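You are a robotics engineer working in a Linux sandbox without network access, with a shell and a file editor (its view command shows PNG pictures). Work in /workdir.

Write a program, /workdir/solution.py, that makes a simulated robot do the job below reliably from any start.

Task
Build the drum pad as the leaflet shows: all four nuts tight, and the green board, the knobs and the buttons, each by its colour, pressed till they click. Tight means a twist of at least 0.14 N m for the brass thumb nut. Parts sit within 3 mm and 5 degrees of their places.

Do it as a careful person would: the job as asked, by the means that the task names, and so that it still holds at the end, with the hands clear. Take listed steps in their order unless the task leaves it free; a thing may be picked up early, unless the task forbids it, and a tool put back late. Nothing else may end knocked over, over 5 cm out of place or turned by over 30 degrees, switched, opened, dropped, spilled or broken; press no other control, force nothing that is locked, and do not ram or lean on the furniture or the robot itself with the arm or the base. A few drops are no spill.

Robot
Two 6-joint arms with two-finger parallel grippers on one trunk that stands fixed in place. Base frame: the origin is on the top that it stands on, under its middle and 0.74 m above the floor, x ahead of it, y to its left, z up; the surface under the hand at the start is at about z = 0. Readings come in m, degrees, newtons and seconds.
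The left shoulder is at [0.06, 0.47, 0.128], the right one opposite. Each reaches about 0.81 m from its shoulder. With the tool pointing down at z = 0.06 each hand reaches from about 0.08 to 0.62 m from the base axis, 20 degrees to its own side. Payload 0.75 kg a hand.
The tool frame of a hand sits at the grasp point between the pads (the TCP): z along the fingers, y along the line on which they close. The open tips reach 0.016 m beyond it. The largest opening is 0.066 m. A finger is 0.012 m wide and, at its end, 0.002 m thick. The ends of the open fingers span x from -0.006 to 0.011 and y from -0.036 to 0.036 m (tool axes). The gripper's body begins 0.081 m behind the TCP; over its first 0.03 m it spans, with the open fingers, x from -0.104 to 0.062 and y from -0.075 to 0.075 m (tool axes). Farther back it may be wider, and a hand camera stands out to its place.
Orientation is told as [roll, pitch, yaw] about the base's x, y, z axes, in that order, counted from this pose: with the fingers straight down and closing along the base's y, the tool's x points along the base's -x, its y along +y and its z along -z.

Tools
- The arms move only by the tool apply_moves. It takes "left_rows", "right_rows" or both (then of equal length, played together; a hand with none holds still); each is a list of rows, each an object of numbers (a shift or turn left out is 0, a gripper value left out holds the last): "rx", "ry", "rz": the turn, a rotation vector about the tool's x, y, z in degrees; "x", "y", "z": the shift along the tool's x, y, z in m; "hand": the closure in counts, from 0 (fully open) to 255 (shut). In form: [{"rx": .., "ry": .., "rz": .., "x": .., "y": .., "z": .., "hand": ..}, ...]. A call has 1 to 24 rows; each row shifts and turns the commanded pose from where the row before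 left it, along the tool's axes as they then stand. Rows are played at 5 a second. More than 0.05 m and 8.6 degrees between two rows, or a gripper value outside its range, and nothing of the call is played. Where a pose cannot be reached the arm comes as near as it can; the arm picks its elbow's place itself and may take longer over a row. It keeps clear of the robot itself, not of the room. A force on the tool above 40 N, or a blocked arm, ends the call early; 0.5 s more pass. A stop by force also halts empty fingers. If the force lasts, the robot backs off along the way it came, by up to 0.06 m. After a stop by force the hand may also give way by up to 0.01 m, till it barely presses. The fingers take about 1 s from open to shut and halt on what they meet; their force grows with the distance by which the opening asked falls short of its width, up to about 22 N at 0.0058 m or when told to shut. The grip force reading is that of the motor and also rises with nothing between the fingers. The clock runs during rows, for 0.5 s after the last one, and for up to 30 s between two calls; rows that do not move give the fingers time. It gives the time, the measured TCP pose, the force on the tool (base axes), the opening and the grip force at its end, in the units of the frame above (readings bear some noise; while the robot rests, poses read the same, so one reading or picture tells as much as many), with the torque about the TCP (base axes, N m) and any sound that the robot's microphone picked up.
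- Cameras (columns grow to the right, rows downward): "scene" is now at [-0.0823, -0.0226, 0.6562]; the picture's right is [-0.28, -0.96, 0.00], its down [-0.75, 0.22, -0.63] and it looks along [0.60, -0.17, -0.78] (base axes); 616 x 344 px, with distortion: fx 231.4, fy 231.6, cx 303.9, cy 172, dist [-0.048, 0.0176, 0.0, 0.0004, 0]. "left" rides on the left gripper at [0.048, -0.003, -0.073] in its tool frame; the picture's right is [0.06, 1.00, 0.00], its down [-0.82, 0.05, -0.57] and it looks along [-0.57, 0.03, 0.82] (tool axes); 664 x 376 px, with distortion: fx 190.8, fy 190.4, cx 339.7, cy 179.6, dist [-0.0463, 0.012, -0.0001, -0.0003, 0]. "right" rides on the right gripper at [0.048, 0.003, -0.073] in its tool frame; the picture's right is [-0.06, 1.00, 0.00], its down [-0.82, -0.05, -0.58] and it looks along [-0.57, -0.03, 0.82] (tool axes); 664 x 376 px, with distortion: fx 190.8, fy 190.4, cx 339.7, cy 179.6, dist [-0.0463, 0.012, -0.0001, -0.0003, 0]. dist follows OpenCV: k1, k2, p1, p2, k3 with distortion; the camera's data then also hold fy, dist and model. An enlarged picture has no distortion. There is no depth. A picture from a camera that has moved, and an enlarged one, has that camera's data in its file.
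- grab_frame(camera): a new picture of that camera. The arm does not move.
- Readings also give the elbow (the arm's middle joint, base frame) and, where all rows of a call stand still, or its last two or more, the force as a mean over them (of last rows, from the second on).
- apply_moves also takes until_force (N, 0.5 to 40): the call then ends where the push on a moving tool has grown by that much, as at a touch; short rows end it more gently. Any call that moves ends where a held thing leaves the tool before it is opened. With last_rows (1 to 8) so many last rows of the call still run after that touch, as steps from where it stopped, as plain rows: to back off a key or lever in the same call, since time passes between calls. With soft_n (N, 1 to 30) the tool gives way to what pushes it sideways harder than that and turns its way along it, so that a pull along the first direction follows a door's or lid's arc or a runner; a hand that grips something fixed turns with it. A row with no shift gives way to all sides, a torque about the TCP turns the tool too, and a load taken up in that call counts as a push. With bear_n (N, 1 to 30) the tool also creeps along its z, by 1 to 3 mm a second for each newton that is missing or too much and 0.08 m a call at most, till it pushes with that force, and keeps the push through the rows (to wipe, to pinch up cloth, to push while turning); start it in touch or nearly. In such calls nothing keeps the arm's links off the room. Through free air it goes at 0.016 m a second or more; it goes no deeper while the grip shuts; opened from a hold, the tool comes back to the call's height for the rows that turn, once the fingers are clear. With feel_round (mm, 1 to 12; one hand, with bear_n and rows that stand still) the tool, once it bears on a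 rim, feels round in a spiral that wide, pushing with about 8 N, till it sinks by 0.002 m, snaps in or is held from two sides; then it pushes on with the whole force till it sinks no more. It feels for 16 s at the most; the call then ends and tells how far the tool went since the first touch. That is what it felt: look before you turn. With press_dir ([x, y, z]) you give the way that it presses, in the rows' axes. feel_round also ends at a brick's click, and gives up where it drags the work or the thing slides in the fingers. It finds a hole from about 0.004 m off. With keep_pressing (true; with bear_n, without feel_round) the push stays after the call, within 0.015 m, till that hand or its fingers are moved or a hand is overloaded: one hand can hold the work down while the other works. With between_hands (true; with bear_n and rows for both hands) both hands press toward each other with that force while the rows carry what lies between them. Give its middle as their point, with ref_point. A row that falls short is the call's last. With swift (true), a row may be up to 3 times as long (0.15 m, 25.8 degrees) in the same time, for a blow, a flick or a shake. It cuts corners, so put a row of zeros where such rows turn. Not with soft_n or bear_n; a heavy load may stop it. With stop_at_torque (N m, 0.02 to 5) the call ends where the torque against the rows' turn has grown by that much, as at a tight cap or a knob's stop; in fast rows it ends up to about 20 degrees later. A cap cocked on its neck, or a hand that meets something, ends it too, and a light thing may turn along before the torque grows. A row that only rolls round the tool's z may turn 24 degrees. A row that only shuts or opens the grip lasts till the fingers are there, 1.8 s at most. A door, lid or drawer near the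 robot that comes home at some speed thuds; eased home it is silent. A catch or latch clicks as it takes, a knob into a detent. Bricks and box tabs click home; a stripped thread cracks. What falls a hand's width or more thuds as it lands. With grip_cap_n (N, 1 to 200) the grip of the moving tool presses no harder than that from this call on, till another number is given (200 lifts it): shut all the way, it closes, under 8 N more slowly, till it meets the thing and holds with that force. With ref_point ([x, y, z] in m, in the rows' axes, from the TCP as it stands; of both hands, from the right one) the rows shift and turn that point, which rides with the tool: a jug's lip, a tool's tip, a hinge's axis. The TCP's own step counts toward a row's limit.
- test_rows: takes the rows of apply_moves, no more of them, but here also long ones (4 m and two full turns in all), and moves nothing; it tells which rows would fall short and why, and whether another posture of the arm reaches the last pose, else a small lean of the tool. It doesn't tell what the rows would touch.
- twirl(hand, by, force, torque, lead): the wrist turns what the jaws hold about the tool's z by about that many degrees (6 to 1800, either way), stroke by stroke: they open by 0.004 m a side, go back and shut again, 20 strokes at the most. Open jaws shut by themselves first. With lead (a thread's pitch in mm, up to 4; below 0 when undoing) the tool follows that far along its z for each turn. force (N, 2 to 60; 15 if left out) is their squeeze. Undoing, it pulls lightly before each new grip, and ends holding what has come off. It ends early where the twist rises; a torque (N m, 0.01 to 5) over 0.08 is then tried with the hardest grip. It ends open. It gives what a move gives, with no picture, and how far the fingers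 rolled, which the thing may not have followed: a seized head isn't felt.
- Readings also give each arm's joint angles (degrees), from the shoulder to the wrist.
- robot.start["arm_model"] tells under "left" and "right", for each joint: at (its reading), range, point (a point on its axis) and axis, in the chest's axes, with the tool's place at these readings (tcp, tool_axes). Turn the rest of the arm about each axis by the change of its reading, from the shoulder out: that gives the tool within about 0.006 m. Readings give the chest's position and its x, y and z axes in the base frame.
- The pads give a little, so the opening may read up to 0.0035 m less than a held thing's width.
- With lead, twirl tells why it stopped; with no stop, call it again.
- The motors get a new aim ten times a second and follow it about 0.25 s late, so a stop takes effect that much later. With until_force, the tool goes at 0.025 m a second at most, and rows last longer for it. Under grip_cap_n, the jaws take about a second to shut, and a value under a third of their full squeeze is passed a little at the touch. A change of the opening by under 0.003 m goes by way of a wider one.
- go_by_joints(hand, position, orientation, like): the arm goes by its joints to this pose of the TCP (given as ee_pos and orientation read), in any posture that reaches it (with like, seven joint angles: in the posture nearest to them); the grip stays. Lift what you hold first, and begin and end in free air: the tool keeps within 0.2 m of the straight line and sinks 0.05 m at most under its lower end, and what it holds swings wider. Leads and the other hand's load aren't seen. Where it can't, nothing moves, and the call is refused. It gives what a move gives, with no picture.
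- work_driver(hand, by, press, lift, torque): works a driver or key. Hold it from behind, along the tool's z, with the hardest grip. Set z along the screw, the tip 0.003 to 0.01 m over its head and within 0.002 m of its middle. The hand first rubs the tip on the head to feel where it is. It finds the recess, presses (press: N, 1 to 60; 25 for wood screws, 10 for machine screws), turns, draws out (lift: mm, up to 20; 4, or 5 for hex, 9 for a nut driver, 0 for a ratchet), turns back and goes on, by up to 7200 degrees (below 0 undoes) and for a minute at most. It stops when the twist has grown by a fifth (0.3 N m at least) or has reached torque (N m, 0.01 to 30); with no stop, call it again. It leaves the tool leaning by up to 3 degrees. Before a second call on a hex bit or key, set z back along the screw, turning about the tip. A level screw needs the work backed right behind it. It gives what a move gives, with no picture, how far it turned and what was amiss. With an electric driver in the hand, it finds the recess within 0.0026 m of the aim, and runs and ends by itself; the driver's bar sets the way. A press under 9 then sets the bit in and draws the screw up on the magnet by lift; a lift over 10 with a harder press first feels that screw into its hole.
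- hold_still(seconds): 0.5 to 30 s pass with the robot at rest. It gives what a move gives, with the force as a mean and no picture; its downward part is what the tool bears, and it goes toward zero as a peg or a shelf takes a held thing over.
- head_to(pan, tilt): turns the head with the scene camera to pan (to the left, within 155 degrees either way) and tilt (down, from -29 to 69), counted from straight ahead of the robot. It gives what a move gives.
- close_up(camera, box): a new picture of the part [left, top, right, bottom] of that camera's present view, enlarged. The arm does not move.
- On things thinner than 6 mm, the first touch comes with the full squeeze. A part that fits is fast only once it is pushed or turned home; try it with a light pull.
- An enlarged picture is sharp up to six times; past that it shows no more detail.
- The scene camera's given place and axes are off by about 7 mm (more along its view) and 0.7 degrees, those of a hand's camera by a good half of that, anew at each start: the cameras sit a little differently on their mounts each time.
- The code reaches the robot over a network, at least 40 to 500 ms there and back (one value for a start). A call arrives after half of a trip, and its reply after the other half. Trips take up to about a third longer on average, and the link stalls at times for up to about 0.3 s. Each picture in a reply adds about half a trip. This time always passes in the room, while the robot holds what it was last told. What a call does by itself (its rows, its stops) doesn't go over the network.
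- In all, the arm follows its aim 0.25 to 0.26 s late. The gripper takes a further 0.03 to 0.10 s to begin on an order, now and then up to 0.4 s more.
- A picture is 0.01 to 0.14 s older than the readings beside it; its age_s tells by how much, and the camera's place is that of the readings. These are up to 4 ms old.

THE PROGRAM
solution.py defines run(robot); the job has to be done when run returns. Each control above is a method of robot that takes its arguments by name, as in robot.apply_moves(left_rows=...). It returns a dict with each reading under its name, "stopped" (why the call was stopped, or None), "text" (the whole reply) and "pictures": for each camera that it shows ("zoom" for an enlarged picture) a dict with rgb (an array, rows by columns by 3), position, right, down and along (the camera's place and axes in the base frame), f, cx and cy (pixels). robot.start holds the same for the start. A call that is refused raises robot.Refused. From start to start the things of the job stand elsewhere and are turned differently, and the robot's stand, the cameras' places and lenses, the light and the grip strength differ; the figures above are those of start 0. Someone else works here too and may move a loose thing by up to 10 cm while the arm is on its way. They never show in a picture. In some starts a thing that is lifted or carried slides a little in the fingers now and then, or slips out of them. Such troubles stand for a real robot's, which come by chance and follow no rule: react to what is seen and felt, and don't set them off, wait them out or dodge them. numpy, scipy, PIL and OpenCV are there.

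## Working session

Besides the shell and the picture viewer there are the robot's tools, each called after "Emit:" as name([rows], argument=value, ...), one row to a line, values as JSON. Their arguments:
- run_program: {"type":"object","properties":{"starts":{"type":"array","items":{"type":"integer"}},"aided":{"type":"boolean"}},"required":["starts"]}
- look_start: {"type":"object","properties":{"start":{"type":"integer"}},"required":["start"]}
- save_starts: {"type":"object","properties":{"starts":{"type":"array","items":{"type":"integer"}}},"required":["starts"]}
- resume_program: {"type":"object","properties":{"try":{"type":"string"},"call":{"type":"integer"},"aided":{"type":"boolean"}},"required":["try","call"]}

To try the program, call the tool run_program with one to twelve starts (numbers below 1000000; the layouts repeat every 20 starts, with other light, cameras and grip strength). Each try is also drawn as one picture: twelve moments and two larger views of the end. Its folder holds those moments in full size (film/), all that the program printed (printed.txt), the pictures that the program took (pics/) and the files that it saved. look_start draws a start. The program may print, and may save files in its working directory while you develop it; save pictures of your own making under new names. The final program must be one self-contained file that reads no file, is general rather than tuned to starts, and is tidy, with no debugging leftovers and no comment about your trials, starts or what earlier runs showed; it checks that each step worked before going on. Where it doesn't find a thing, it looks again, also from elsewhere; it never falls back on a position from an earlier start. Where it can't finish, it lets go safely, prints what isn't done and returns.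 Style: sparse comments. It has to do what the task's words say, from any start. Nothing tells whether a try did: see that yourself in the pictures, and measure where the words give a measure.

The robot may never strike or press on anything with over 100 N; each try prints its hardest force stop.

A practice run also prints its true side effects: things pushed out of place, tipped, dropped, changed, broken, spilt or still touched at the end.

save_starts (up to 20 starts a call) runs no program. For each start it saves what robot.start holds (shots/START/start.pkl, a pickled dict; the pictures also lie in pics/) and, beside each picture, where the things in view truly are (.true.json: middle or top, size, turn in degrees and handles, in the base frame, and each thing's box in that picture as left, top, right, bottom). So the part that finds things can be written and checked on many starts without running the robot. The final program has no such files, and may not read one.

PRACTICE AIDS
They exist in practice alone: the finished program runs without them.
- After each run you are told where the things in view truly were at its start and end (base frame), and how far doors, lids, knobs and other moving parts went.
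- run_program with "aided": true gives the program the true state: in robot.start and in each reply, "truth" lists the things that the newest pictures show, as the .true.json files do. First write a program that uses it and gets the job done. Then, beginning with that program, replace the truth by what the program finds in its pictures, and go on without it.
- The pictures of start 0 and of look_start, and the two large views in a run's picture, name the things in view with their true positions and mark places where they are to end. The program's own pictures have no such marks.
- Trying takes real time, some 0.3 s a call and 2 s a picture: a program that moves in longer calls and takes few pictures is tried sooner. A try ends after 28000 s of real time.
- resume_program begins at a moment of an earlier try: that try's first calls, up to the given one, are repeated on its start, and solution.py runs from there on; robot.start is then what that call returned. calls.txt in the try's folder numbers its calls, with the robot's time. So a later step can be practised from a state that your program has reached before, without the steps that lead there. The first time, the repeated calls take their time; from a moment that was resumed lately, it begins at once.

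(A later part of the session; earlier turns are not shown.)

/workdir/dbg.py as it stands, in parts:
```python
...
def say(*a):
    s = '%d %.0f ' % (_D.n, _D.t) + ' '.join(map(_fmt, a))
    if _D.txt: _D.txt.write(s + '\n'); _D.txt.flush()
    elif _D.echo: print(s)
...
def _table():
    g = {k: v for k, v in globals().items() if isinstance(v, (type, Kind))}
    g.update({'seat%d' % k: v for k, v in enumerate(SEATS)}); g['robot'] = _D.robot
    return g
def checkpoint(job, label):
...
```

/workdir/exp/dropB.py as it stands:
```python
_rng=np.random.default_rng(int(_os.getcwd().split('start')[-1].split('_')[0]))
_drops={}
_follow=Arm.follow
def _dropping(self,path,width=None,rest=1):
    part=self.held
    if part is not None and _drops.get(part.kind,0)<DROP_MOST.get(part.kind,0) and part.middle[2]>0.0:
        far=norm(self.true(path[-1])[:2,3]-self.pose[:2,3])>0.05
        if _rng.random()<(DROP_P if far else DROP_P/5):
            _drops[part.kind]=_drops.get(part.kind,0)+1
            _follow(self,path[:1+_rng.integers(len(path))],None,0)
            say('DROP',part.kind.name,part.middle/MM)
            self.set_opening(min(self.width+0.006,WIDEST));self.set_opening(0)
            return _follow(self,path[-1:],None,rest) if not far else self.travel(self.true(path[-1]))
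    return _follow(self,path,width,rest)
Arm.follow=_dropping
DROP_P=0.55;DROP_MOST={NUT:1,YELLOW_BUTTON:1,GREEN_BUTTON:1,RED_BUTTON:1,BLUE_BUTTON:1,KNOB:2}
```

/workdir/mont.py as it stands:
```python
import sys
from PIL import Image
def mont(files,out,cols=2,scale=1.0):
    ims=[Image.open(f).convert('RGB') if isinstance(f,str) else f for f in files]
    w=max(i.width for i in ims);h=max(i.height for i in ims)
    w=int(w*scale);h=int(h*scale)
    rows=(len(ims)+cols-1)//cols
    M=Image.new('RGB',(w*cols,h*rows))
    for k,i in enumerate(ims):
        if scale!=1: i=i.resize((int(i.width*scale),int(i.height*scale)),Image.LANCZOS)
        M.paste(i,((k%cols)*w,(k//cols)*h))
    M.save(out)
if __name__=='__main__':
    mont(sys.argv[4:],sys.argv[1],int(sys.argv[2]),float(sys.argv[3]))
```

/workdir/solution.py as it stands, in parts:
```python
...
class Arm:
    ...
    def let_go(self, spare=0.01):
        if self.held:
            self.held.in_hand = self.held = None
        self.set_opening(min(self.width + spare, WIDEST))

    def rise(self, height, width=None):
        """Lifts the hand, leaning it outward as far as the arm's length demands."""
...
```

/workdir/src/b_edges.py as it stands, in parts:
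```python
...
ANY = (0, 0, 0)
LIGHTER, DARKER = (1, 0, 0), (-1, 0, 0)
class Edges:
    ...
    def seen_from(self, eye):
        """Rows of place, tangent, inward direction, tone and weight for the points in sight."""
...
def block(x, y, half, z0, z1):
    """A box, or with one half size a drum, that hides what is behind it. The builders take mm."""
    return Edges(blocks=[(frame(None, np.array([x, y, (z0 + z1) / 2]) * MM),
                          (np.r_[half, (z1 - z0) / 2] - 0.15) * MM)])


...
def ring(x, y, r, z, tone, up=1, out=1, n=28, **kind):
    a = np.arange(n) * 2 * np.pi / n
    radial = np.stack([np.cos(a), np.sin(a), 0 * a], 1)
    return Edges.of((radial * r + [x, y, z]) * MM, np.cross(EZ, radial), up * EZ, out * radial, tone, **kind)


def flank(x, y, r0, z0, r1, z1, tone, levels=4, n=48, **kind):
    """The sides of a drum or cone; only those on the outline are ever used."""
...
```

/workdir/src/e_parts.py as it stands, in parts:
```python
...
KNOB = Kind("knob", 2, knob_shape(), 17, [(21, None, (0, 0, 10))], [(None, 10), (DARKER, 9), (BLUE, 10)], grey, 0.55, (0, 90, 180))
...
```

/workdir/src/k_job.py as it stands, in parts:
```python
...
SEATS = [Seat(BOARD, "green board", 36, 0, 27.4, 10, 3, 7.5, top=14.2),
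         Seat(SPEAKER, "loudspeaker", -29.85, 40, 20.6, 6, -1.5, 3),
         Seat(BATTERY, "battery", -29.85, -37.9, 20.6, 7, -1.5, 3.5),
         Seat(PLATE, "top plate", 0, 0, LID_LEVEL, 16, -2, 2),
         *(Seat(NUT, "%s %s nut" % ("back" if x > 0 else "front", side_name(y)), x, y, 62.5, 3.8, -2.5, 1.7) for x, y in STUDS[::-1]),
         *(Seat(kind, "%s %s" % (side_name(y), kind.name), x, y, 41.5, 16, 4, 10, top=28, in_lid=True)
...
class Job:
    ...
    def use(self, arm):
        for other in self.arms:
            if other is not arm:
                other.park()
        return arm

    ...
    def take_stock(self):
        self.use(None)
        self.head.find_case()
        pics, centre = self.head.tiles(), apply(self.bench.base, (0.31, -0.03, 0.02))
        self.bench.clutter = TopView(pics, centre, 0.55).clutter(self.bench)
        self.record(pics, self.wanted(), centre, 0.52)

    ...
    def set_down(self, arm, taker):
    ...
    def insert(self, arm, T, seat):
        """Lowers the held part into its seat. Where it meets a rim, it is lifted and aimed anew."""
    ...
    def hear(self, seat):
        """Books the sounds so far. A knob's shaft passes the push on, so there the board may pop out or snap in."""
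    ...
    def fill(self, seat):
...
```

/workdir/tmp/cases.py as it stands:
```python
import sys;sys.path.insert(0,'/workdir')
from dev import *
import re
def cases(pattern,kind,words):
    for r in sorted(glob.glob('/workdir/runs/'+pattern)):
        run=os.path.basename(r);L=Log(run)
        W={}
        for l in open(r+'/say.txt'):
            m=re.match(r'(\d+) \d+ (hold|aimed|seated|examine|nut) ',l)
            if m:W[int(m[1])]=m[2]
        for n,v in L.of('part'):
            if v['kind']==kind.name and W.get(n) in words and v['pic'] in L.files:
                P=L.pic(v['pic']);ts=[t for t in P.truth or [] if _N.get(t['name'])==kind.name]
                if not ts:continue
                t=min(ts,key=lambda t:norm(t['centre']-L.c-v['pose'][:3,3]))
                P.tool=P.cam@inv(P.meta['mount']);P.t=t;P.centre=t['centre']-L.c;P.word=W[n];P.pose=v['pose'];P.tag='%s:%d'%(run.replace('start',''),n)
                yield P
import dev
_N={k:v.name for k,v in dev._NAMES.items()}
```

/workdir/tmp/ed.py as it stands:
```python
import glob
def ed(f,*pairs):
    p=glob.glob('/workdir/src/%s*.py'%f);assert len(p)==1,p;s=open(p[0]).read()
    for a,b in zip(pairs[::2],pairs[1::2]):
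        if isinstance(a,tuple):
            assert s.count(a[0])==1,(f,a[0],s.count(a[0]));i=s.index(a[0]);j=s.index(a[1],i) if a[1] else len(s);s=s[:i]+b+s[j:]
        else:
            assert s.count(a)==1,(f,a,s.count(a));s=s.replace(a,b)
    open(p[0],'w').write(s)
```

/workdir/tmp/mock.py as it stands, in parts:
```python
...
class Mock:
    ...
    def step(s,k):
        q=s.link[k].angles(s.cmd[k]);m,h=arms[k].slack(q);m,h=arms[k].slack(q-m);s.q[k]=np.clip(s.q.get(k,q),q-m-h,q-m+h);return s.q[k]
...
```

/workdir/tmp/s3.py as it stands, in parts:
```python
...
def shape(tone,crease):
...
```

```bash
cd /workdir/tmp; python3 e6.py knob '02[579]*' 2>&1 | tail -30 | cut -c1-150; df -h /workdir | tail -1
```

```text
029_175:1202 180 dt -0 [-0.38  0.22 -0.57] merit 0.77 good 0.75 rival 0.53 raw z -1.4
029_175:1205 180 dt -17 [-3.31  1.29  8.82] merit 0.61 good 0.57 rival 0.00 raw z 10.9
029_175:1220 90 dt -0 [-0.48  0.09  0.28] merit 0.56 good 0.56 rival 0.00 raw z -0.2
029_175:1224 90 dt -0 [-0.47  0.59  0.4 ] merit 0.63 good 0.62 rival 0.23 raw z -1.6
029_175:1336 180 dt -0 [ 0.47  0.39 -0.37] merit 0.73 good 0.71 rival 0.47 raw z -1.8
029_175:1339 180 dt -0 [0.2  0.02 4.34] merit 0.54 good 0.53 rival 0.19 raw z 6.5
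029_175:1431 180 dt -0 [ 0.48  0.19 -0.49] merit 0.72 good 0.70 rival 0.45 raw z -2.5
029_175:1434 180 dt -0 [0.34 0.39 4.82] merit 0.56 good 0.53 rival 0.20 raw z 8.2
029_175:1437 180 dt -0 [ 0.54  0.77 -0.68] merit 0.55 good 0.54 rival 0.39 raw z -1.4
029_175:1440 180 dt -0 [0.5  0.24 4.64] merit 0.54 good 0.53 rival 0.18 raw z 6.9
029_175:1511 180 dt -0 [ 0.53  0.16 -0.31] merit 0.72 good 0.71 rival 0.46 raw z -1.4
029_175:1514 180 dt -15 [-0.13  2.74  6.84] merit 0.57 good 0.52 rival 0.00 raw z 9.3
029_175:1517 180 dt -0 [ 0.58  0.85 -0.5 ] merit 0.54 good 0.53 rival 0.41 raw z -1.2
029_175:1520 180 dt -0 [0.54 0.38 3.64] merit 0.54 good 0.53 rival 0.20 raw z 5.7
029_175:1533 180 dt -0 [ 0.73  0.   -0.3 ] merit 0.73 good 0.71 rival 0.46 raw z -1.6
029_175:1536 180 dt -0 [0.54 0.41 4.14] merit 0.54 good 0.52 rival 0.22 raw z 6.6
029_175:1539 180 dt -0 [ 0.38  0.56 -0.66] merit 0.56 good 0.54 rival 0.34 raw z -1.5
029_175:1542 180 dt -0 [0.65 0.34 4.88] merit 0.54 good 0.53 rival 0.24 raw z 6.7
029_175:1592 180 dt -0 [ 0.42 -0.23 -0.51] merit 0.73 good 0.71 rival 0.44 raw z -1.2
029_175:1595 180 dt -0 [0.43 0.28 3.68] merit 0.55 good 0.54 rival 0.17 raw z 5.6
029_175:1598 180 dt -0 [ 0.31  0.2  -0.59] merit 0.54 good 0.52 rival 0.35 raw z -1.1
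029_175:1601 180 dt -13 [-0.14  1.85  6.24] merit 0.59 good 0.54 rival 0.19 raw z 8.2
029_175:1614 180 dt -0 [ 0.56 -0.3  -0.5 ] merit 0.73 good 0.71 rival 0.44 raw z -1.6
029_175:1617 180 dt -0 [0.88 0.33 4.64] merit 0.55 good 0.54 rival 0.21 raw z 6.5
029_178:1058 90 dt 0 [-3.53  4.11  6.81] merit 0.56 good 0.56 rival 0.00 raw z 6.7
029_178:1061 90 dt 0 [-0.44  0.12 -0.43] merit 0.67 good 0.67 rival 0.00 raw z -0.1
029_178:1064 90 dt -0 [0.02 0.04 0.27] merit 0.69 good 0.68 rival 0.20 raw z 1.0
67 [ 0.13  0.37 -0.2   0.06] [0.7  0.64 2.22 3.17] [0.12 0.21 0.42] 0.2s each
/dev/vda        252G   15G   68G  18% /
```

```bash
cd /workdir/tmp; cat > q3.py <<'E'
from ed import ed
ed('e_parts',''' + ring(0, 0, 4, 0, LIGHTER, -1, -1, crease=True)
''','''
    e += ring(0, 0, 4, 0, LIGHTER, -1, -1, crease=True) + ring(0, 0, 10.35, 0, ANY, -1, -1, crease=True)
''')
E
python3 q3.py; python3 e6.py knob 2>&1 | tail -32 | cut -c1-150 | awk 'NR%2==0'; python3 - <<'E'
import sys;sys.path.insert(0,'/workdir')
from dev import *
old=ring(0, 0, 10.46, 0, DARKER, up=-1) + flank(0, 0, 10.5, 0, 10.5, 16, DARKER, 8)+ ring(0, 0, 9.23, 16.56, LIGHTER, crease=True) + block(0, 0, (10.4,), 0, 15) + block(0, 0, (9.2,), 0, 16.5)
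for eye in ((.05,0,.08),(0.01,0,.12),(.1,.03,.05),(.4,.1,.6)): print(len(old.seen_from(np.array(eye))),len(KNOB.shape.seen_from(np.array(eye))))
E
```

```text
029_175:1205 180 dt -0 [-0.77  0.15  0.33] merit 0.69 good 0.67 rival 0.00 raw z 1.3
029_175:1224 90 dt -0 [-0.47  0.58  0.37] merit 0.63 good 0.61 rival 0.30 raw z -1.4
029_175:1339 180 dt -0 [ 0.08 -0.02  0.79] merit 0.66 good 0.63 rival 0.00 raw z 1.6
029_175:1434 180 dt -0 [0.22 0.33 0.72] merit 0.65 good 0.63 rival 0.00 raw z 1.0
029_175:1440 180 dt -0 [0.36 0.2  0.79] merit 0.65 good 0.63 rival 0.00 raw z 1.2
029_175:1514 180 dt -0 [0.1  0.53 0.51] merit 0.64 good 0.62 rival 0.00 raw z 0.8
029_175:1520 180 dt -0 [0.43 0.39 0.62] merit 0.68 good 0.64 rival 0.00 raw z 2.0
029_175:1536 180 dt -0 [0.4  0.37 0.51] merit 0.64 good 0.62 rival 0.00 raw z 0.7
029_175:1542 180 dt -0 [0.44 0.3  0.66] merit 0.65 good 0.63 rival 0.00 raw z 0.9
029_175:1595 180 dt -0 [0.39 0.31 0.8 ] merit 0.68 good 0.65 rival 0.00 raw z 2.1
029_175:1601 180 dt -0 [0.56 0.12 0.74] merit 0.66 good 0.64 rival 0.00 raw z 1.2
029_175:1617 180 dt -0 [0.72 0.36 0.83] merit 0.66 good 0.64 rival 0.00 raw z 1.1
029_178:1061 90 dt 0 [-0.51  0.18 -0.72] merit 0.67 good 0.67 rival 0.00 raw z -0.1
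67 [ 0.11  0.36 -0.13  0.06] [0.55 0.54 0.93 0.09] [0.2  0.22 0.41] 0.2s each
55 55
28 28
57 57
57 57
```

```bash
cd /workdir/tmp; cat > q3.py <<'E'
from ed import ed
ed('k_job',('''    def recover(self):''','''    def left_to_do'''),
'''    def clear_hands(self):
        for arm in self.arms:
            if arm.held:
                arm.rise(0.025)
                self.set_down(arm, arm)
            elif not arm.parked:
                arm.let_go()
                arm.rise(0.04)
        self.use(None)

    def recover(self):
        self.clear_hands()
        if self.head.whole is not None:
            self.take_stock()

    def build(self):
        for seat in SEATS:
            for attempt in range(7):
                if seat not in self.done:
                    checkpoint(self, "%s %d" % (seat.label, attempt))  #dbg
                    self.bench.strayed = seat.kind if attempt and seat not in self.filled else None
                    try:
                        if attempt:
                            self.recover()
                        self.fill(seat)
                        self.done.append(seat)
                    except self.mishaps as trouble:
                        say("TROUBLE", trouble)  #dbg
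                        print("%s: %s" % (seat.label, trouble))
                    self.hear(seat)
            if seat not in self.done:
                return
        self.use(None)

''',
'''        self.filled, self.clicked, self.done = {}, set(), []
''','''        self.filled, self.clicked, self.done, self.mishaps = {}, set(), [], (Trouble, robot.Refused)
''',
'''    try:
        job.build()
    except (Trouble, robot.Refused) as trouble:
        print("Stopped:", trouble)
''','''    for step in (job.build, job.clear_hands):
        try:
            step()
        except job.mishaps as trouble:
            print("Stopped:", trouble)
''')
E
python3 q3.py; cd ..; grep -n "strayed" src/k_job.py; python3 tmp/mock.py 009_start18 2>&1 | tail -1 | cut -c1-300; sed -i 's/DROP_P=0.55/DROP_P=0.45/' exp/dropB.py; python3 build.py exp/dropB.py; cat build.py; sed -i "s/g\['robot'\] = _D.robot/g['robot'] = _D.robot; g['refused'] = _D.robot.Refused/" dbg.py; python3 build.py exp/dropB.py; grep -n "refused'" solution.py; cat tmp/cap
```

```text
371:                    self.bench.strayed = seat.kind if attempt and seat not in self.filled else None
[] 1020.7000000000642 28.693482372
2317 lines
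"""python3 build.py [final | experiment.py]"""
import glob,sys,re
src=''.join(open(f).read() for f in sorted(glob.glob('/workdir/src/*.py')))
mode=sys.argv[1] if len(sys.argv)>1 else ''
if mode=='final':
    src=''.join(l for l in src.splitlines(True) if not l.rstrip().endswith('#dbg'))
else:
    src+='\n'+open('/workdir/dbg.py').read()+'\n'+(open(mode).read() if mode else '')
    src+='\n_run=run\ndef run(robot):\n    t0=_tm.time()\n    try:_run(Spy(robot))\n    finally:print("sim %.0f real %.0f cpu %.0f calls %d"%(_D.t,_tm.time()-t0,_tm.process_time(),_D.n))\n'
compile(src,'solution.py','exec');open('/workdir/solution.py','w').write(src);print(len(src.splitlines()),'lines')
2317 lines
2266:    g.update({'seat%d' % k: v for k, v in enumerate(SEATS)}); g['robot'] = _D.robot; g['refused'] = _D.robot.Refused
2300
```

```bash
cd /workdir/tmp; cat > q3.py <<'E'
from ed import ed
ed('k_job','''                    self.bench.strayed = seat.kind if attempt and seat not in self.filled else None
''','',
'''                            self.recover()
''','''                            self.recover(seat)
''',
'''    def recover(self):
        self.clear_hands()
''','''    def recover(self, seat):
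        if seat not in self.filled:
            self.bench.strayed = seat.kind
        self.clear_hands()
''')
E
python3 q3.py; cd ..; python3 build.py exp/dropB.py; echo 2500 > tmp/cap
```

```text
2318 lines
```

Emit:
run_program(starts=[184,185,186,187,188,189,190,191,174,175,177,179], aided=true)

```text
start 184: the program ran to its end; ended at 1582 s after 994 calls; force stops 0; side effects: none; picture: runs/030_start184/film.png
truly, at the start (base frame, m): block battery middle [0.37, -0.238, 0.017], turned 6.0 degrees; small loudspeaker middle [0.164, -0.096, 0.017], turned 28.0 degrees; top plate middle [0.29, 0.182, 0.029], turned -90.0 degrees; encoder board middle [0.425, -0.28, 0.038], turned -90.0 degrees; brass thumb nut middle [0.173, 0.051, 0.016], turned 102.0 degrees; brass thumb nut middle [0.131, -0.016, 0.016], turned -19.0 degrees; brass thumb nut middle [0.069, -0.058, 0.007], turned 42.0 degrees; brass thumb nut middle [0.091, -0.164, 0.007], turned -108.0 degrees; yellow arcade button middle [0.181, -0.264, 0.023], turned 30.0 degrees; green arcade button middle [0.211, -0.191, 0.023], turned -10.0 degrees; yellow arcade button middle [0.229, -0.351, 0.023], turned -90.0 degrees; red arcade button middle [0.229, -0.283, 0.023], turned -90.0 degrees; blue arcade button middle [0.028, -0.312, 0.014], turned 125.0 degrees; red arcade button middle [0.082, -0.25, 0.014], turned -93.0 degrees; encoder knob middle [0.318, -0.207, 0.018], turned -38.0 degrees; encoder knob middle [0.293, -0.295, 0.018], turned -90.0 degrees
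truly, at the end (base frame, m): top plate middle [0.291, -0.051, 0.063], turned -90.0 degrees; brass thumb nut middle [0.355, 0.035, 0.064], turned 105.0 degrees; brass thumb nut middle [0.225, 0.035, 0.064], turned -74.0 degrees; brass thumb nut middle [0.355, -0.135, 0.064], turned -77.0 degrees; brass thumb nut middle [0.225, -0.135, 0.064], turned 169.0 degrees; yellow arcade button middle [0.286, -0.095, 0.056], turned 35.0 degrees; green arcade button middle [0.286, -0.051, 0.056], turned -80.0 degrees; yellow arcade button middle [0.286, -0.007, 0.056], turned -60.0 degrees; red arcade button middle [0.244, -0.095, 0.056], turned -77.0 degrees; blue arcade button middle [0.244, -0.051, 0.056], turned -50.0 degrees; red arcade button middle [0.244, -0.007, 0.056], turned -126.0 degrees; encoder knob middle [0.326, 0.002, 0.068], turned -13.0 degrees; encoder knob middle [0.326, -0.102, 0.068], turned -83.0 degrees; blue t-shirt middle [0.277, -0.523, 0.034], its own corners (two of the hem, then the upper outer ends) [[0.277, -0.592, 0.002], [0.277, -0.536, 0.001], [0.371, -0.496, 0.001], [0.195, -0.583, 0.005]], the middle of its top edge [0.282, -0.432, 0.002], 21% lying open; purple patch lead middle [0.295, 0.528, 0.012]; orange patch lead middle [0.295, 0.488, 0.012]
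back left nut: the nut slipped out
middle green button: the green button slipped out
right yellow button: the yellow button slipped out
left red button: the red button slipped out
middle blue button: the blue button slipped out
right knob: the knob slipped out
The drum pad is built.
sim 1582 real 1969 cpu 83 calls 994

start 185: the program ran to its end; ended at 1408 s after 1024 calls; force stops 0; side effects: none; picture: runs/030_start185/film.png
truly, at the start (base frame, m): block battery middle [0.523, -0.263, 0.012], turned -89.0 degrees; small loudspeaker middle [0.407, -0.223, 0.017], turned -20.0 degrees; top plate middle [0.34, 0.282, 0.029], turned -90.0 degrees; encoder board middle [0.475, -0.18, 0.038], turned -90.0 degrees; brass thumb nut middle [0.181, 0.139, 0.016], turned 113.0 degrees; brass thumb nut middle [0.195, 0.092, 0.016], turned -163.0 degrees; brass thumb nut middle [0.107, 0.024, 0.007], turned -12.0 degrees; brass thumb nut middle [0.155, -0.116, 0.007], turned -41.0 degrees; yellow arcade button middle [0.175, -0.185, 0.023], turned -4.0 degrees; green arcade button middle [0.279, -0.115, 0.023], turned -90.0 degrees; yellow arcade button middle [0.265, -0.259, 0.023], turned -60.0 degrees; red arcade button middle [0.28, -0.171, 0.023], turned -169.0 degrees; blue arcade button middle [0.116, -0.225, 0.014], turned 83.0 degrees; red arcade button middle [0.215, -0.115, 0.023], turned -90.0 degrees; encoder knob middle [0.343, -0.125, 0.018], turned -90.0 degrees; encoder knob middle [0.34, -0.213, 0.018], turned -26.0 degrees
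truly, at the end (base frame, m): top plate middle [0.34, 0.049, 0.063], turned -90.0 degrees; brass thumb nut middle [0.404, 0.135, 0.064], turned -78.0 degrees; brass thumb nut middle [0.274, 0.135, 0.064], turned 170.0 degrees; brass thumb nut middle [0.404, -0.035, 0.064], turned -23.0 degrees; brass thumb nut middle [0.274, -0.035, 0.064], turned -32.0 degrees; yellow arcade button middle [0.335, 0.093, 0.056], turned -30.0 degrees; green arcade button middle [0.335, 0.049, 0.056], turned 25.0 degrees; yellow arcade button middle [0.335, 0.005, 0.056], turned -45.0 degrees; red arcade button middle [0.293, 0.005, 0.056], turned -170.0 degrees; blue arcade button middle [0.293, 0.049, 0.056], turned -14.0 degrees; red arcade button middle [0.293, 0.093, 0.056], turned -91.0 degrees; encoder knob middle [0.375, 0.102, 0.068], turned -49.0 degrees; encoder knob middle [0.375, -0.002, 0.068], turned -24.0 degrees; blue patch lead middle [0.345, 0.548, 0.012]; red patch lead middle [0.345, 0.508, 0.012]; blue t-shirt middle [0.327, -0.423, 0.034], its own corners (two of the hem, then the upper outer ends) [[0.327, -0.492, 0.002], [0.327, -0.436, 0.001], [0.421, -0.396, 0.001], [0.245, -0.483, 0.005]], the middle of its top edge [0.332, -0.332, 0.002], 21% lying open
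back left nut: the nut slipped out
left yellow button: the yellow button slipped out
middle green button: the green button slipped out
left red button: the red button slipped out
middle blue button: the blue button slipped out
The drum pad is built.
sim 1408 real 1878 cpu 107 calls 1024

start 186: the program ran to its end; ended at 1615 s after 1068 calls; force stops 1, the hardest at 40 N; side effects: none; picture: runs/030_start186/film.png
truly, at the start (base frame, m): block battery middle [0.337, -0.262, 0.017], turned -9.0 degrees; small loudspeaker middle [0.414, -0.104, 0.017], turned 171.0 degrees; top plate middle [0.34, 0.282, 0.029], turned -90.0 degrees; encoder board middle [0.475, -0.18, 0.038], turned -90.0 degrees; brass thumb nut middle [0.192, 0.14, 0.016], turned 96.0 degrees; brass thumb nut middle [0.157, 0.091, 0.011], turned -93.0 degrees; brass thumb nut middle [0.101, 0.035, 0.007], turned -19.0 degrees; brass thumb nut middle [0.14, -0.08, 0.007], turned -170.0 degrees; yellow arcade button middle [0.175, -0.202, 0.023], turned -33.0 degrees; green arcade button middle [0.279, -0.115, 0.023], turned -90.0 degrees; yellow arcade button middle [0.279, -0.251, 0.023], turned -90.0 degrees; red arcade button middle [0.296, -0.183, 0.023], turned 68.0 degrees; blue arcade button middle [0.256, -0.373, 0.014], turned -179.0 degrees; red arcade button middle [0.116, -0.165, 0.014], turned -36.0 degrees; encoder knob middle [0.348, -0.144, 0.018], turned 130.0 degrees; encoder knob middle [0.355, -0.188, 0.018], turned 3.0 degrees
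truly, at the end (base frame, m): top plate middle [0.34, 0.049, 0.063], turned -90.0 degrees; brass thumb nut middle [0.404, 0.134, 0.064], turned 107.0 degrees; brass thumb nut middle [0.274, 0.134, 0.064], turned -68.0 degrees; brass thumb nut middle [0.404, -0.036, 0.064], turned -37.0 degrees; brass thumb nut middle [0.274, -0.036, 0.064], turned 128.0 degrees; yellow arcade button middle [0.335, 0.093, 0.056], turned -19.0 degrees; green arcade button middle [0.335, 0.049, 0.056], turned -78.0 degrees; yellow arcade button middle [0.335, 0.005, 0.056], turned -75.0 degrees; red arcade button middle [0.293, 0.004, 0.056], turned 70.0 degrees; blue arcade button middle [0.293, 0.048, 0.056], turned -154.0 degrees; red arcade button middle [0.293, 0.092, 0.056], turned -40.0 degrees; encoder knob middle [0.375, 0.101, 0.068], turned -170.0 degrees; encoder knob middle [0.375, -0.003, 0.068], turned 4.0 degrees; blue patch lead middle [0.345, 0.548, 0.012]; red patch lead middle [0.345, 0.508, 0.012]; blue t-shirt middle [0.326, -0.423, 0.033], its own corners (two of the hem, then the upper outer ends) [[0.327, -0.492, 0.002], [0.327, -0.436, 0.001], [0.42, -0.395, 0.001], [0.245, -0.483, 0.005]], the middle of its top edge [0.332, -0.332, 0.002], 21% lying open
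front right nut: the nut slipped out
middle blue button: the blue button slipped out
middle blue button: the blue button can't be reached
middle blue button: the blue button can't be reached
middle blue button: no blue button was found
middle blue button: the blue button can't be reached
middle blue button: the right arm met something
The drum pad is built.
sim 1615 real 2106 cpu 109 calls 1068

start 187: the program ran to its end; ended at 1423 s after 937 calls; force stops 0; side effects: none; picture: runs/030_start187/film.png
truly, at the start (base frame, m): block battery middle [0.158, -0.135, 0.014], turned 11.0 degrees; small loudspeaker middle [0.43, -0.288, 0.017], turned 172.0 degrees; top plate middle [0.34, 0.282, 0.029], turned -90.0 degrees; encoder board middle [0.533, -0.23, 0.028], turned 35.0 degrees; brass thumb nut middle [0.213, 0.154, 0.016], turned -172.0 degrees; brass thumb nut middle [0.171, 0.057, 0.016], turned 18.0 degrees; brass thumb nut middle [0.182, 0.017, 0.016], turned -14.0 degrees; brass thumb nut middle [0.212, -0.034, 0.016], turned -90.0 degrees; yellow arcade button middle [0.226, -0.184, 0.023], turned -130.0 degrees; green arcade button middle [0.279, -0.115, 0.023], turned -90.0 degrees; yellow arcade button middle [0.294, -0.263, 0.023], turned -37.0 degrees; red arcade button middle [0.302, -0.168, 0.023], turned 127.0 degrees; blue arcade button middle [0.237, -0.272, 0.023], turned 92.0 degrees; red arcade button middle [0.198, -0.08, 0.023], turned 26.0 degrees; encoder knob middle [0.372, -0.11, 0.018], turned -136.0 degrees; encoder knob middle [0.357, -0.155, 0.018], turned -31.0 degrees
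truly, at the end (base frame, m): top plate middle [0.341, 0.049, 0.063], turned -90.0 degrees; brass thumb nut middle [0.405, 0.135, 0.064], turned 169.0 degrees; brass thumb nut middle [0.275, 0.135, 0.064], turned -147.0 degrees; brass thumb nut middle [0.405, -0.035, 0.064], turned -77.0 degrees; brass thumb nut middle [0.275, -0.035, 0.064], turned -128.0 degrees; yellow arcade button middle [0.336, 0.093, 0.056], turned -131.0 degrees; green arcade button middle [0.336, 0.049, 0.056], turned -77.0 degrees; yellow arcade button middle [0.336, 0.005, 0.056], turned -25.0 degrees; red arcade button middle [0.294, 0.005, 0.056], turned 139.0 degrees; blue arcade button middle [0.294, 0.049, 0.056], turned 107.0 degrees; red arcade button middle [0.294, 0.093, 0.056], turned 26.0 degrees; encoder knob middle [0.376, 0.102, 0.068], turned -146.0 degrees; encoder knob middle [0.376, -0.002, 0.068], turned -156.0 degrees; blue patch lead middle [0.345, 0.548, 0.012]; red patch lead middle [0.345, 0.508, 0.012]; orange patch lead middle [0.345, 0.588, 0.012]
front left nut: the nut slipped out
left yellow button: the yellow button slipped out
left red button: the red button slipped out
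right knob: the knob slipped out
The drum pad is built.
sim 1423 real 1847 cpu 85 calls 937

start 188: the program ran to its end; ended at 1466 s after 1005 calls; force stops 0; side effects: none; picture: runs/030_start188/film.png
truly, at the start (base frame, m): block battery middle [0.404, -0.104, 0.017], turned -96.0 degrees; small loudspeaker middle [0.462, -0.038, 0.017], turned -60.0 degrees; top plate middle [0.34, 0.282, 0.029], turned -90.0 degrees; encoder board middle [0.473, -0.211, 0.037], turned 84.0 degrees; brass thumb nut middle [0.128, 0.137, 0.007], turned -17.0 degrees; brass thumb nut middle [0.113, 0.061, 0.007], turned 163.0 degrees; brass thumb nut middle [0.186, 0.014, 0.016], turned -40.0 degrees; brass thumb nut middle [0.206, -0.057, 0.016], turned -162.0 degrees; yellow arcade button middle [0.229, -0.176, 0.023], turned -156.0 degrees; green arcade button middle [0.279, -0.115, 0.023], turned -90.0 degrees; yellow arcade button middle [0.279, -0.251, 0.023], turned -90.0 degrees; red arcade button middle [0.279, -0.183, 0.023], turned -90.0 degrees; blue arcade button middle [0.18, -0.286, 0.023], turned 105.0 degrees; red arcade button middle [0.117, -0.174, 0.014], turned 45.0 degrees; encoder knob middle [0.304, -0.075, 0.018], turned 175.0 degrees; encoder knob middle [0.343, -0.195, 0.018], turned -90.0 degrees
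truly, at the end (base frame, m): top plate middle [0.34, 0.051, 0.063], turned -89.0 degrees; brass thumb nut middle [0.405, 0.136, 0.064], turned -21.0 degrees; brass thumb nut middle [0.405, -0.034, 0.064], turned -72.0 degrees; brass thumb nut middle [0.275, 0.135, 0.064], turned -77.0 degrees; brass thumb nut middle [0.275, -0.035, 0.064], turned 157.0 degrees; yellow arcade button middle [0.334, 0.095, 0.056], turned -154.0 degrees; green arcade button middle [0.335, 0.051, 0.056], turned -40.0 degrees; yellow arcade button middle [0.335, 0.007, 0.056], turned 115.0 degrees; red arcade button middle [0.293, 0.006, 0.056], turned -77.0 degrees; blue arcade button middle [0.293, 0.05, 0.056], turned 96.0 degrees; red arcade button middle [0.292, 0.094, 0.056], turned 36.0 degrees; encoder knob middle [0.376, 0.103, 0.068], turned 160.0 degrees; encoder knob middle [0.376, -0.001, 0.068], turned -84.0 degrees; blue patch lead middle [0.345, 0.548, 0.012]; red patch lead middle [0.345, 0.508, 0.012]; blue t-shirt middle [0.327, -0.423, 0.034], its own corners (two of the hem, then the upper outer ends) [[0.327, -0.492, 0.002], [0.327, -0.436, 0.001], [0.421, -0.396, 0.001], [0.245, -0.483, 0.005]], the middle of its top edge [0.332, -0.332, 0.002], 21% lying open
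front left nut: the nut slipped out
right yellow button: the yellow button slipped out
left red button: the red button slipped out
middle blue button: the blue button slipped out
The drum pad is built.
sim 1466 real 1925 cpu 91 calls 1005

start 189: the program ran to its end; ended at 1800 s after 994 calls; force stops 0; side effects: none; picture: runs/030_start189/film.png
truly, at the start (base frame, m): block battery middle [0.599, -0.213, 0.008], turned 75.0 degrees; small loudspeaker middle [0.337, -0.271, 0.017], turned 5.0 degrees; top plate middle [0.34, 0.282, 0.029], turned -90.0 degrees; encoder board middle [0.449, -0.184, 0.035], turned 67.0 degrees; brass thumb nut middle [0.155, 0.166, 0.007], turned 97.0 degrees; brass thumb nut middle [0.174, 0.072, 0.016], turned 127.0 degrees; brass thumb nut middle [0.15, -0.001, 0.011], turned -97.0 degrees; brass thumb nut middle [0.144, -0.089, 0.007], turned -118.0 degrees; yellow arcade button middle [0.044, -0.199, 0.014], turned -61.0 degrees; green arcade button middle [0.281, -0.129, 0.023], turned 28.0 degrees; yellow arcade button middle [0.279, -0.251, 0.023], turned -90.0 degrees; red arcade button middle [0.236, -0.215, 0.023], turned 177.0 degrees; blue arcade button middle [0.06, -0.283, 0.014], turned -122.0 degrees; red arcade button middle [0.11, -0.192, 0.014], turned 38.0 degrees; encoder knob middle [0.351, -0.111, 0.018], turned 36.0 degrees; encoder knob middle [0.324, -0.192, 0.018], turned 35.0 degrees
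truly, at the end (base frame, m): top plate middle [0.341, 0.049, 0.063], turned -90.0 degrees; brass thumb nut middle [0.405, 0.135, 0.064], turned 49.0 degrees; brass thumb nut middle [0.275, 0.135, 0.064], turned 101.0 degrees; brass thumb nut middle [0.405, -0.035, 0.064], turned 67.0 degrees; brass thumb nut middle [0.275, -0.035, 0.064], turned -165.0 degrees; yellow arcade button middle [0.336, 0.093, 0.056], turned -53.0 degrees; green arcade button middle [0.336, 0.049, 0.056], turned -1.0 degrees; yellow arcade button middle [0.336, 0.005, 0.056], turned -76.0 degrees; red arcade button middle [0.294, 0.005, 0.056], turned 172.0 degrees; blue arcade button middle [0.294, 0.049, 0.056], turned -131.0 degrees; red arcade button middle [0.294, 0.093, 0.056], turned -15.0 degrees; encoder knob middle [0.376, 0.102, 0.068], turned 67.0 degrees; encoder knob middle [0.376, -0.002, 0.068], turned 82.0 degrees; blue patch lead middle [0.345, 0.548, 0.012]; red patch lead middle [0.345, 0.508, 0.012]; orange patch lead middle [0.345, 0.588, 0.012]
back left nut: the nut slipped out
left yellow button: the yellow button slipped out
middle green button: the green button slipped out
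middle blue button: the blue button slipped out
right knob: the knob slipped out
right knob: the knob slipped out
The drum pad is built.
sim 1800 real 2111 cpu 87 calls 994

start 190: the program ran to its end; ended at 1375 s after 964 calls; force stops 0; side effects: none; picture: runs/030_start190/film.png
truly, at the start (base frame, m): block battery middle [0.275, -0.304, 0.017], turned 167.0 degrees; small loudspeaker middle [0.51, -0.116, 0.017], turned 9.0 degrees; top plate middle [0.39, 0.182, 0.029], turned -90.0 degrees; encoder board middle [0.486, -0.252, 0.031], turned 157.0 degrees; brass thumb nut middle [0.187, 0.086, 0.007], turned 96.0 degrees; brass thumb nut middle [0.2, 0.029, 0.007], turned 26.0 degrees; brass thumb nut middle [0.197, -0.064, 0.007], turned 99.0 degrees; brass thumb nut middle [0.225, -0.126, 0.016], turned 153.0 degrees; yellow arcade button middle [0.156, -0.227, 0.014], turned -119.0 degrees; green arcade button middle [0.329, -0.215, 0.023], turned -90.0 degrees; yellow arcade button middle [0.353, -0.35, 0.023], turned 79.0 degrees; red arcade button middle [0.329, -0.283, 0.023], turned -90.0 degrees; blue arcade button middle [0.102, -0.3, 0.014], turned 69.0 degrees; red arcade button middle [0.231, -0.184, 0.023], turned -52.0 degrees; encoder knob middle [0.38, -0.186, 0.018], turned -134.0 degrees; encoder knob middle [0.393, -0.295, 0.018], turned -90.0 degrees
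truly, at the end (base frame, m): top plate middle [0.39, -0.05, 0.063], turned -90.0 degrees; encoder board middle [0.426, -0.05, 0.049], turned -90.0 degrees; brass thumb nut middle [0.455, 0.035, 0.064], turned -154.0 degrees; brass thumb nut middle [0.455, -0.135, 0.064], turned -43.0 degrees; brass thumb nut middle [0.325, 0.035, 0.064], turned 85.0 degrees; brass thumb nut middle [0.325, -0.135, 0.064], turned 110.0 degrees; yellow arcade button middle [0.385, -0.006, 0.056], turned -131.0 degrees; green arcade button middle [0.385, -0.05, 0.056], turned -107.0 degrees; yellow arcade button middle [0.385, -0.094, 0.056], turned 112.0 degrees; red arcade button middle [0.343, -0.006, 0.056], turned -75.0 degrees; blue arcade button middle [0.343, -0.05, 0.056], turned 40.0 degrees; red arcade button middle [0.343, -0.094, 0.056], turned -58.0 degrees; encoder knob middle [0.426, 0.002, 0.068], turned -141.0 degrees; encoder knob middle [0.426, -0.102, 0.068], turned -80.0 degrees; blue t-shirt middle [0.377, -0.523, 0.034], its own corners (two of the hem, then the upper outer ends) [[0.377, -0.592, 0.002], [0.377, -0.536, 0.001], [0.471, -0.496, 0.001], [0.295, -0.583, 0.005]], the middle of its top edge [0.382, -0.432, 0.002], 21% lying open; purple patch plug middle [0.262, 0.528, 0.014], turned -90.0 degrees
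back left nut: the nut slipped out
middle green button: the green button slipped out
left knob: the knob slipped out
left knob: the knob slipped out
The drum pad is built.
sim 1375 real 1862 cpu 81 calls 964

start 191: the program ran to its end; ended at 1418 s after 963 calls; force stops 0; side effects: none; picture: runs/030_start191/film.png
truly, at the start (base frame, m): block battery middle [0.383, -0.358, 0.017], turned 37.0 degrees; small loudspeaker middle [0.463, -0.077, 0.017], turned -40.0 degrees; top plate middle [0.34, 0.182, 0.029], turned -90.0 degrees; encoder board middle [0.475, -0.28, 0.038], turned -90.0 degrees; brass thumb nut middle [0.181, 0.019, 0.016], turned 119.0 degrees; brass thumb nut middle [0.083, -0.086, 0.007], turned -27.0 degrees; brass thumb nut middle [0.145, -0.1, 0.007], turned 6.0 degrees; brass thumb nut middle [0.103, -0.18, 0.007], turned 102.0 degrees; yellow arcade button middle [0.055, -0.261, 0.014], turned -82.0 degrees; green arcade button middle [0.267, -0.226, 0.023], turned 26.0 degrees; yellow arcade button middle [0.279, -0.351, 0.023], turned -90.0 degrees; red arcade button middle [0.203, -0.274, 0.023], turned 12.0 degrees; blue arcade button middle [0.185, -0.347, 0.023], turned -103.0 degrees; red arcade button middle [0.181, -0.194, 0.023], turned 178.0 degrees; encoder knob middle [0.334, -0.221, 0.018], turned 42.0 degrees; encoder knob middle [0.361, -0.309, 0.018], turned 83.0 degrees
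truly, at the end (base frame, m): top plate middle [0.34, -0.05, 0.063], turned -90.0 degrees; brass thumb nut middle [0.405, 0.035, 0.064], turned 123.0 degrees; brass thumb nut middle [0.275, 0.035, 0.064], turned -12.0 degrees; brass thumb nut middle [0.405, -0.135, 0.064], turned -63.0 degrees; brass thumb nut middle [0.275, -0.135, 0.064], turned 40.0 degrees; yellow arcade button middle [0.335, -0.006, 0.056], turned -121.0 degrees; green arcade button middle [0.335, -0.05, 0.056], turned -149.0 degrees; yellow arcade button middle [0.335, -0.094, 0.056], turned -63.0 degrees; red arcade button middle [0.293, -0.006, 0.056], turned 10.0 degrees; blue arcade button middle [0.293, -0.05, 0.056], turned -70.0 degrees; red arcade button middle [0.293, -0.094, 0.056], turned 166.0 degrees; encoder knob middle [0.376, 0.002, 0.068], turned 62.0 degrees; encoder knob middle [0.375, -0.102, 0.068], turned 110.0 degrees; blue t-shirt middle [0.327, -0.523, 0.034], its own corners (two of the hem, then the upper outer ends) [[0.327, -0.592, 0.002], [0.327, -0.536, 0.001], [0.421, -0.496, 0.001], [0.245, -0.583, 0.005]], the middle of its top edge [0.332, -0.432, 0.002], 21% lying open; purple patch lead middle [0.345, 0.528, 0.012]; orange patch lead middle [0.345, 0.488, 0.012]
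back left nut: the nut slipped out
middle green button: the green button slipped out
middle blue button: the blue button slipped out
right red button: the red button slipped out
left knob: the knob slipped out
The drum pad is built.
sim 1418 real 1927 cpu 86 calls 963

start 174: the program ran to its end; ended at 1425 s after 1107 calls; force stops 0; side effects: none; picture: runs/030_start174/film.png
truly, at the start (base frame, m): block battery middle [0.364, -0.132, 0.017], turned -172.0 degrees; small loudspeaker middle [0.347, -0.26, 0.017], turned -85.0 degrees; top plate middle [0.34, 0.282, 0.029], turned -90.0 degrees; encoder board middle [0.491, -0.134, 0.038], turned 86.0 degrees; brass thumb nut middle [0.146, 0.179, 0.007], turned -96.0 degrees; brass thumb nut middle [0.211, 0.032, 0.016], turned -70.0 degrees; brass thumb nut middle [0.138, -0.08, 0.007], turned -4.0 degrees; brass thumb nut middle [0.174, -0.031, 0.016], turned 79.0 degrees; yellow arcade button middle [0.21, -0.23, 0.023], turned 110.0 degrees; green arcade button middle [0.289, -0.096, 0.023], turned -26.0 degrees; yellow arcade button middle [0.272, -0.265, 0.023], turned 171.0 degrees; red arcade button middle [0.267, -0.169, 0.023], turned -101.0 degrees; blue arcade button middle [0.111, -0.225, 0.014], turned 177.0 degrees; red arcade button middle [0.229, -0.083, 0.023], turned 169.0 degrees; encoder knob middle [0.37, -0.08, 0.018], turned -33.0 degrees; encoder knob middle [0.313, -0.169, 0.018], turned 106.0 degrees
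truly, at the end (base frame, m): top plate middle [0.34, 0.05, 0.063], turned -90.0 degrees; encoder board middle [0.376, 0.05, 0.049], turned 91.0 degrees; brass thumb nut middle [0.405, 0.135, 0.064], turned -104.0 degrees; brass thumb nut middle [0.275, 0.135, 0.064], turned -91.0 degrees; brass thumb nut middle [0.405, -0.035, 0.064], turned -40.0 degrees; brass thumb nut middle [0.275, -0.035, 0.064], turned 32.0 degrees; yellow arcade button middle [0.335, 0.094, 0.056], turned 76.0 degrees; green arcade button middle [0.335, 0.05, 0.056], turned -20.0 degrees; yellow arcade button middle [0.335, 0.006, 0.056], turned 177.0 degrees; red arcade button middle [0.293, 0.006, 0.056], turned -98.0 degrees; blue arcade button middle [0.293, 0.05, 0.056], turned 149.0 degrees; red arcade button middle [0.293, 0.094, 0.056], turned 175.0 degrees; encoder knob middle [0.386, -0.129, 0.018], turned -59.0 degrees; encoder knob middle [0.313, -0.169, 0.018], turned 106.0 degrees; blue patch lead middle [0.345, 0.548, 0.012]; red patch lead middle [0.345, 0.508, 0.012]
front right nut: the nut slipped out
left yellow button: the yellow button slipped out
middle green button: the green button slipped out
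left red button: the red button slipped out
middle blue button: the blue button slipped out
left knob: the knob can't be held level
left knob: the green board didn't click
left knob: the green board didn't click
left knob: the green board didn't click
left knob: the green board didn't click
left knob: the green board didn't click
left knob: the green board didn't click
Not done: green board, left knob, right knob
sim 1425 real 2010 cpu 88 calls 1107

start 175: the program ran to its end; ended at 1483 s after 991 calls; force stops 0; side effects: none; picture: runs/030_start175/film.png
truly, at the start (base frame, m): block battery middle [0.43, -0.24, 0.017], turned -91.0 degrees; small loudspeaker middle [0.153, -0.21, 0.013], turned -74.0 degrees; top plate middle [0.34, 0.282, 0.029], turned -90.0 degrees; encoder board middle [0.475, -0.18, 0.038], turned -90.0 degrees; brass thumb nut middle [0.224, 0.166, 0.016], turned -180.0 degrees; brass thumb nut middle [0.147, 0.015, 0.007], turned -28.0 degrees; brass thumb nut middle [0.199, -0.021, 0.016], turned 120.0 degrees; brass thumb nut middle [0.074, 0.068, 0.007], turned 14.0 degrees; yellow arcade button middle [0.215, -0.183, 0.023], turned -90.0 degrees; green arcade button middle [0.243, -0.127, 0.023], turned 54.0 degrees; yellow arcade button middle [0.298, -0.278, 0.023], turned 171.0 degrees; red arcade button middle [0.263, -0.209, 0.023], turned 39.0 degrees; blue arcade button middle [0.203, -0.271, 0.023], turned 174.0 degrees; red arcade button middle [0.101, -0.12, 0.014], turned 174.0 degrees; encoder knob middle [0.315, -0.084, 0.018], turned 89.0 degrees; encoder knob middle [0.329, -0.173, 0.018], turned -40.0 degrees
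truly, at the end (base frame, m): top plate middle [0.339, 0.05, 0.063], turned -90.0 degrees; brass thumb nut middle [0.404, 0.136, 0.064], turned 94.0 degrees; brass thumb nut middle [0.405, -0.034, 0.064], turned -99.0 degrees; brass thumb nut middle [0.275, -0.035, 0.064], turned 75.0 degrees; brass thumb nut middle [0.274, 0.135, 0.064], turned 72.0 degrees; yellow arcade button middle [0.334, 0.094, 0.056], turned -97.0 degrees; green arcade button middle [0.334, 0.05, 0.056], turned -178.0 degrees; yellow arcade button middle [0.335, 0.006, 0.056], turned -172.0 degrees; red arcade button middle [0.293, 0.006, 0.056], turned 51.0 degrees; blue arcade button middle [0.292, 0.05, 0.056], turned 174.0 degrees; red arcade button middle [0.292, 0.094, 0.056], turned 159.0 degrees; encoder knob middle [0.375, 0.103, 0.068], turned -135.0 degrees; encoder knob middle [0.376, -0.001, 0.068], turned -25.0 degrees; blue patch lead middle [0.345, 0.548, 0.012]; red patch lead middle [0.345, 0.508, 0.012]; blue t-shirt middle [0.327, -0.423, 0.034], its own corners (two of the hem, then the upper outer ends) [[0.327, -0.492, 0.002], [0.327, -0.436, 0.001], [0.421, -0.396, 0.001], [0.245, -0.483, 0.005]], the middle of its top edge [0.332, -0.332, 0.002], 21% lying open
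back left nut: the nut slipped out
left yellow button: the yellow button slipped out
middle green button: the green button slipped out
right red button: the red button slipped out
left knob: the knob slipped out
left knob: the knob slipped out
The drum pad is built.
sim 1483 real 1973 cpu 103 calls 991

start 177: the program ran to its end; ended at 1707 s after 1043 calls; force stops 0; side effects: none; picture: runs/030_start177/film.png
truly, at the start (base frame, m): block battery middle [0.374, -0.282, 0.017], turned 179.0 degrees; small loudspeaker middle [0.545, -0.348, 0.014], turned 43.0 degrees; top plate middle [0.39, 0.232, 0.029], turned -90.0 degrees; encoder board middle [0.525, -0.23, 0.038], turned -90.0 degrees; brass thumb nut middle [0.229, 0.103, 0.016], turned 41.0 degrees; brass thumb nut middle [0.143, 0.086, 0.007], turned -161.0 degrees; brass thumb nut middle [0.191, -0.041, 0.007], turned 166.0 degrees; brass thumb nut middle [0.105, -0.021, 0.007], turned 146.0 degrees; yellow arcade button middle [0.189, -0.207, 0.014], turned 79.0 degrees; green arcade button middle [0.326, -0.187, 0.023], turned -15.0 degrees; yellow arcade button middle [0.334, -0.356, 0.014], turned -180.0 degrees; red arcade button middle [0.329, -0.233, 0.023], turned -90.0 degrees; blue arcade button middle [0.108, -0.278, 0.014], turned -5.0 degrees; red arcade button middle [0.166, -0.151, 0.014], turned -164.0 degrees; encoder knob middle [0.388, -0.136, 0.018], turned -99.0 degrees; encoder knob middle [0.393, -0.245, 0.018], turned -90.0 degrees
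truly, at the end (base frame, m): top plate middle [0.39, 0.0, 0.063], turned -89.0 degrees; brass thumb nut middle [0.454, 0.086, 0.064], turned -2.0 degrees; brass thumb nut middle [0.324, 0.085, 0.064], turned -103.0 degrees; brass thumb nut middle [0.324, -0.085, 0.064], turned 90.0 degrees; brass thumb nut middle [0.454, -0.084, 0.064], turned 115.0 degrees; yellow arcade button middle [0.384, 0.044, 0.056], turned 58.0 degrees; green arcade button middle [0.385, 0.0, 0.056], turned 169.0 degrees; yellow arcade button middle [0.385, -0.044, 0.056], turned 54.0 degrees; red arcade button middle [0.343, -0.044, 0.056], turned -89.0 degrees; blue arcade button middle [0.343, 0.0, 0.056], turned -30.0 degrees; red arcade button middle [0.342, 0.044, 0.056], turned -59.0 degrees; encoder knob middle [0.425, 0.053, 0.068], turned -115.0 degrees; encoder knob middle [0.425, -0.051, 0.068], turned -78.0 degrees; blue t-shirt middle [0.376, -0.473, 0.032], its own corners (two of the hem, then the upper outer ends) [[0.377, -0.543, 0.002], [0.377, -0.486, 0.001], [0.47, -0.446, 0.001], [0.295, -0.533, 0.005]], the middle of its top edge [0.383, -0.382, 0.002], 21% lying open; orange patch plug middle [0.262, 0.538, 0.014], turned -90.0 degrees; purple patch plug middle [0.262, 0.578, 0.014], turned -90.0 degrees
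loudspeaker: the loudspeaker isn't in its place
back left nut: the nut slipped out
middle green button: the green button slipped out
right yellow button: the yellow button slipped out
left red button: the red button slipped out
The drum pad is built.
sim 1706 real 2201 cpu 120 calls 1043

start 179: the program ran to its end; ended at 1734 s after 1222 calls; force stops 0; side effects: none; picture: runs/030_start179/film.png
truly, at the start (base frame, m): block battery middle [0.525, -0.338, 0.017], turned 137.0 degrees; small loudspeaker middle [0.63, -0.272, 0.008], turned -46.0 degrees; top plate middle [0.39, 0.232, 0.029], turned -90.0 degrees; encoder board middle [0.525, -0.23, 0.038], turned -90.0 degrees; brass thumb nut middle [0.202, 0.133, 0.007], turned 85.0 degrees; brass thumb nut middle [0.212, 0.02, 0.01], turned -94.0 degrees; brass thumb nut middle [0.149, -0.001, 0.007], turned -53.0 degrees; brass thumb nut middle [0.208, -0.029, 0.007], turned -179.0 degrees; yellow arcade button middle [0.147, -0.234, 0.014], turned -88.0 degrees; green arcade button middle [0.352, -0.163, 0.023], turned 95.0 degrees; yellow arcade button middle [0.281, -0.318, 0.023], turned -59.0 degrees; red arcade button middle [0.329, -0.233, 0.023], turned -90.0 degrees; blue arcade button middle [0.248, -0.4, 0.014], turned 128.0 degrees; red arcade button middle [0.23, -0.199, 0.023], turned 175.0 degrees; encoder knob middle [0.411, -0.198, 0.018], turned -57.0 degrees; encoder knob middle [0.417, -0.272, 0.018], turned 88.0 degrees
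truly, at the end (base frame, m): top plate middle [0.39, 0.0, 0.063], turned -90.0 degrees; encoder board middle [0.426, 0.0, 0.049], turned -91.0 degrees; brass thumb nut middle [0.456, 0.085, 0.064], turned 36.0 degrees; brass thumb nut middle [0.326, 0.086, 0.064], turned -36.0 degrees; brass thumb nut middle [0.454, -0.085, 0.064], turned -140.0 degrees; brass thumb nut middle [0.324, -0.084, 0.064], turned -164.0 degrees; yellow arcade button middle [0.385, 0.044, 0.056], turned -23.0 degrees; green arcade button middle [0.385, 0.0, 0.056], turned -176.0 degrees; yellow arcade button middle [0.385, -0.044, 0.056], turned -46.0 degrees; red arcade button middle [0.343, -0.044, 0.056], turned -81.0 degrees; blue arcade button middle [0.343, 0.0, 0.056], turned 144.0 degrees; red arcade button middle [0.343, 0.044, 0.056], turned 175.0 degrees; encoder knob middle [0.428, 0.052, 0.069], turned -16.0 degrees; encoder knob middle [0.417, -0.272, 0.018], turned 88.0 degrees; blue t-shirt middle [0.377, -0.473, 0.034], its own corners (two of the hem, then the upper outer ends) [[0.377, -0.542, 0.002], [0.377, -0.486, 0.001], [0.471, -0.446, 0.001], [0.295, -0.533, 0.005]], the middle of its top edge [0.382, -0.382, 0.002], 21% lying open; orange patch plug middle [0.262, 0.538, 0.014], turned -90.0 degrees
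front left nut: the nut slipped out
left yellow button: the yellow button slipped out
middle green button: the green button slipped out
left red button: the red button slipped out
middle blue button: the blue button slipped out
left knob: the knob slipped out
right knob: the green board didn't click
right knob: the green board didn't click
right knob: the green board didn't click
right knob: the green board didn't click
right knob: the green board didn't click
right knob: the green board didn't click
right knob: the green board didn't click
Not done: green board, right knob
sim 1734 real 2246 cpu 113 calls 1222
```

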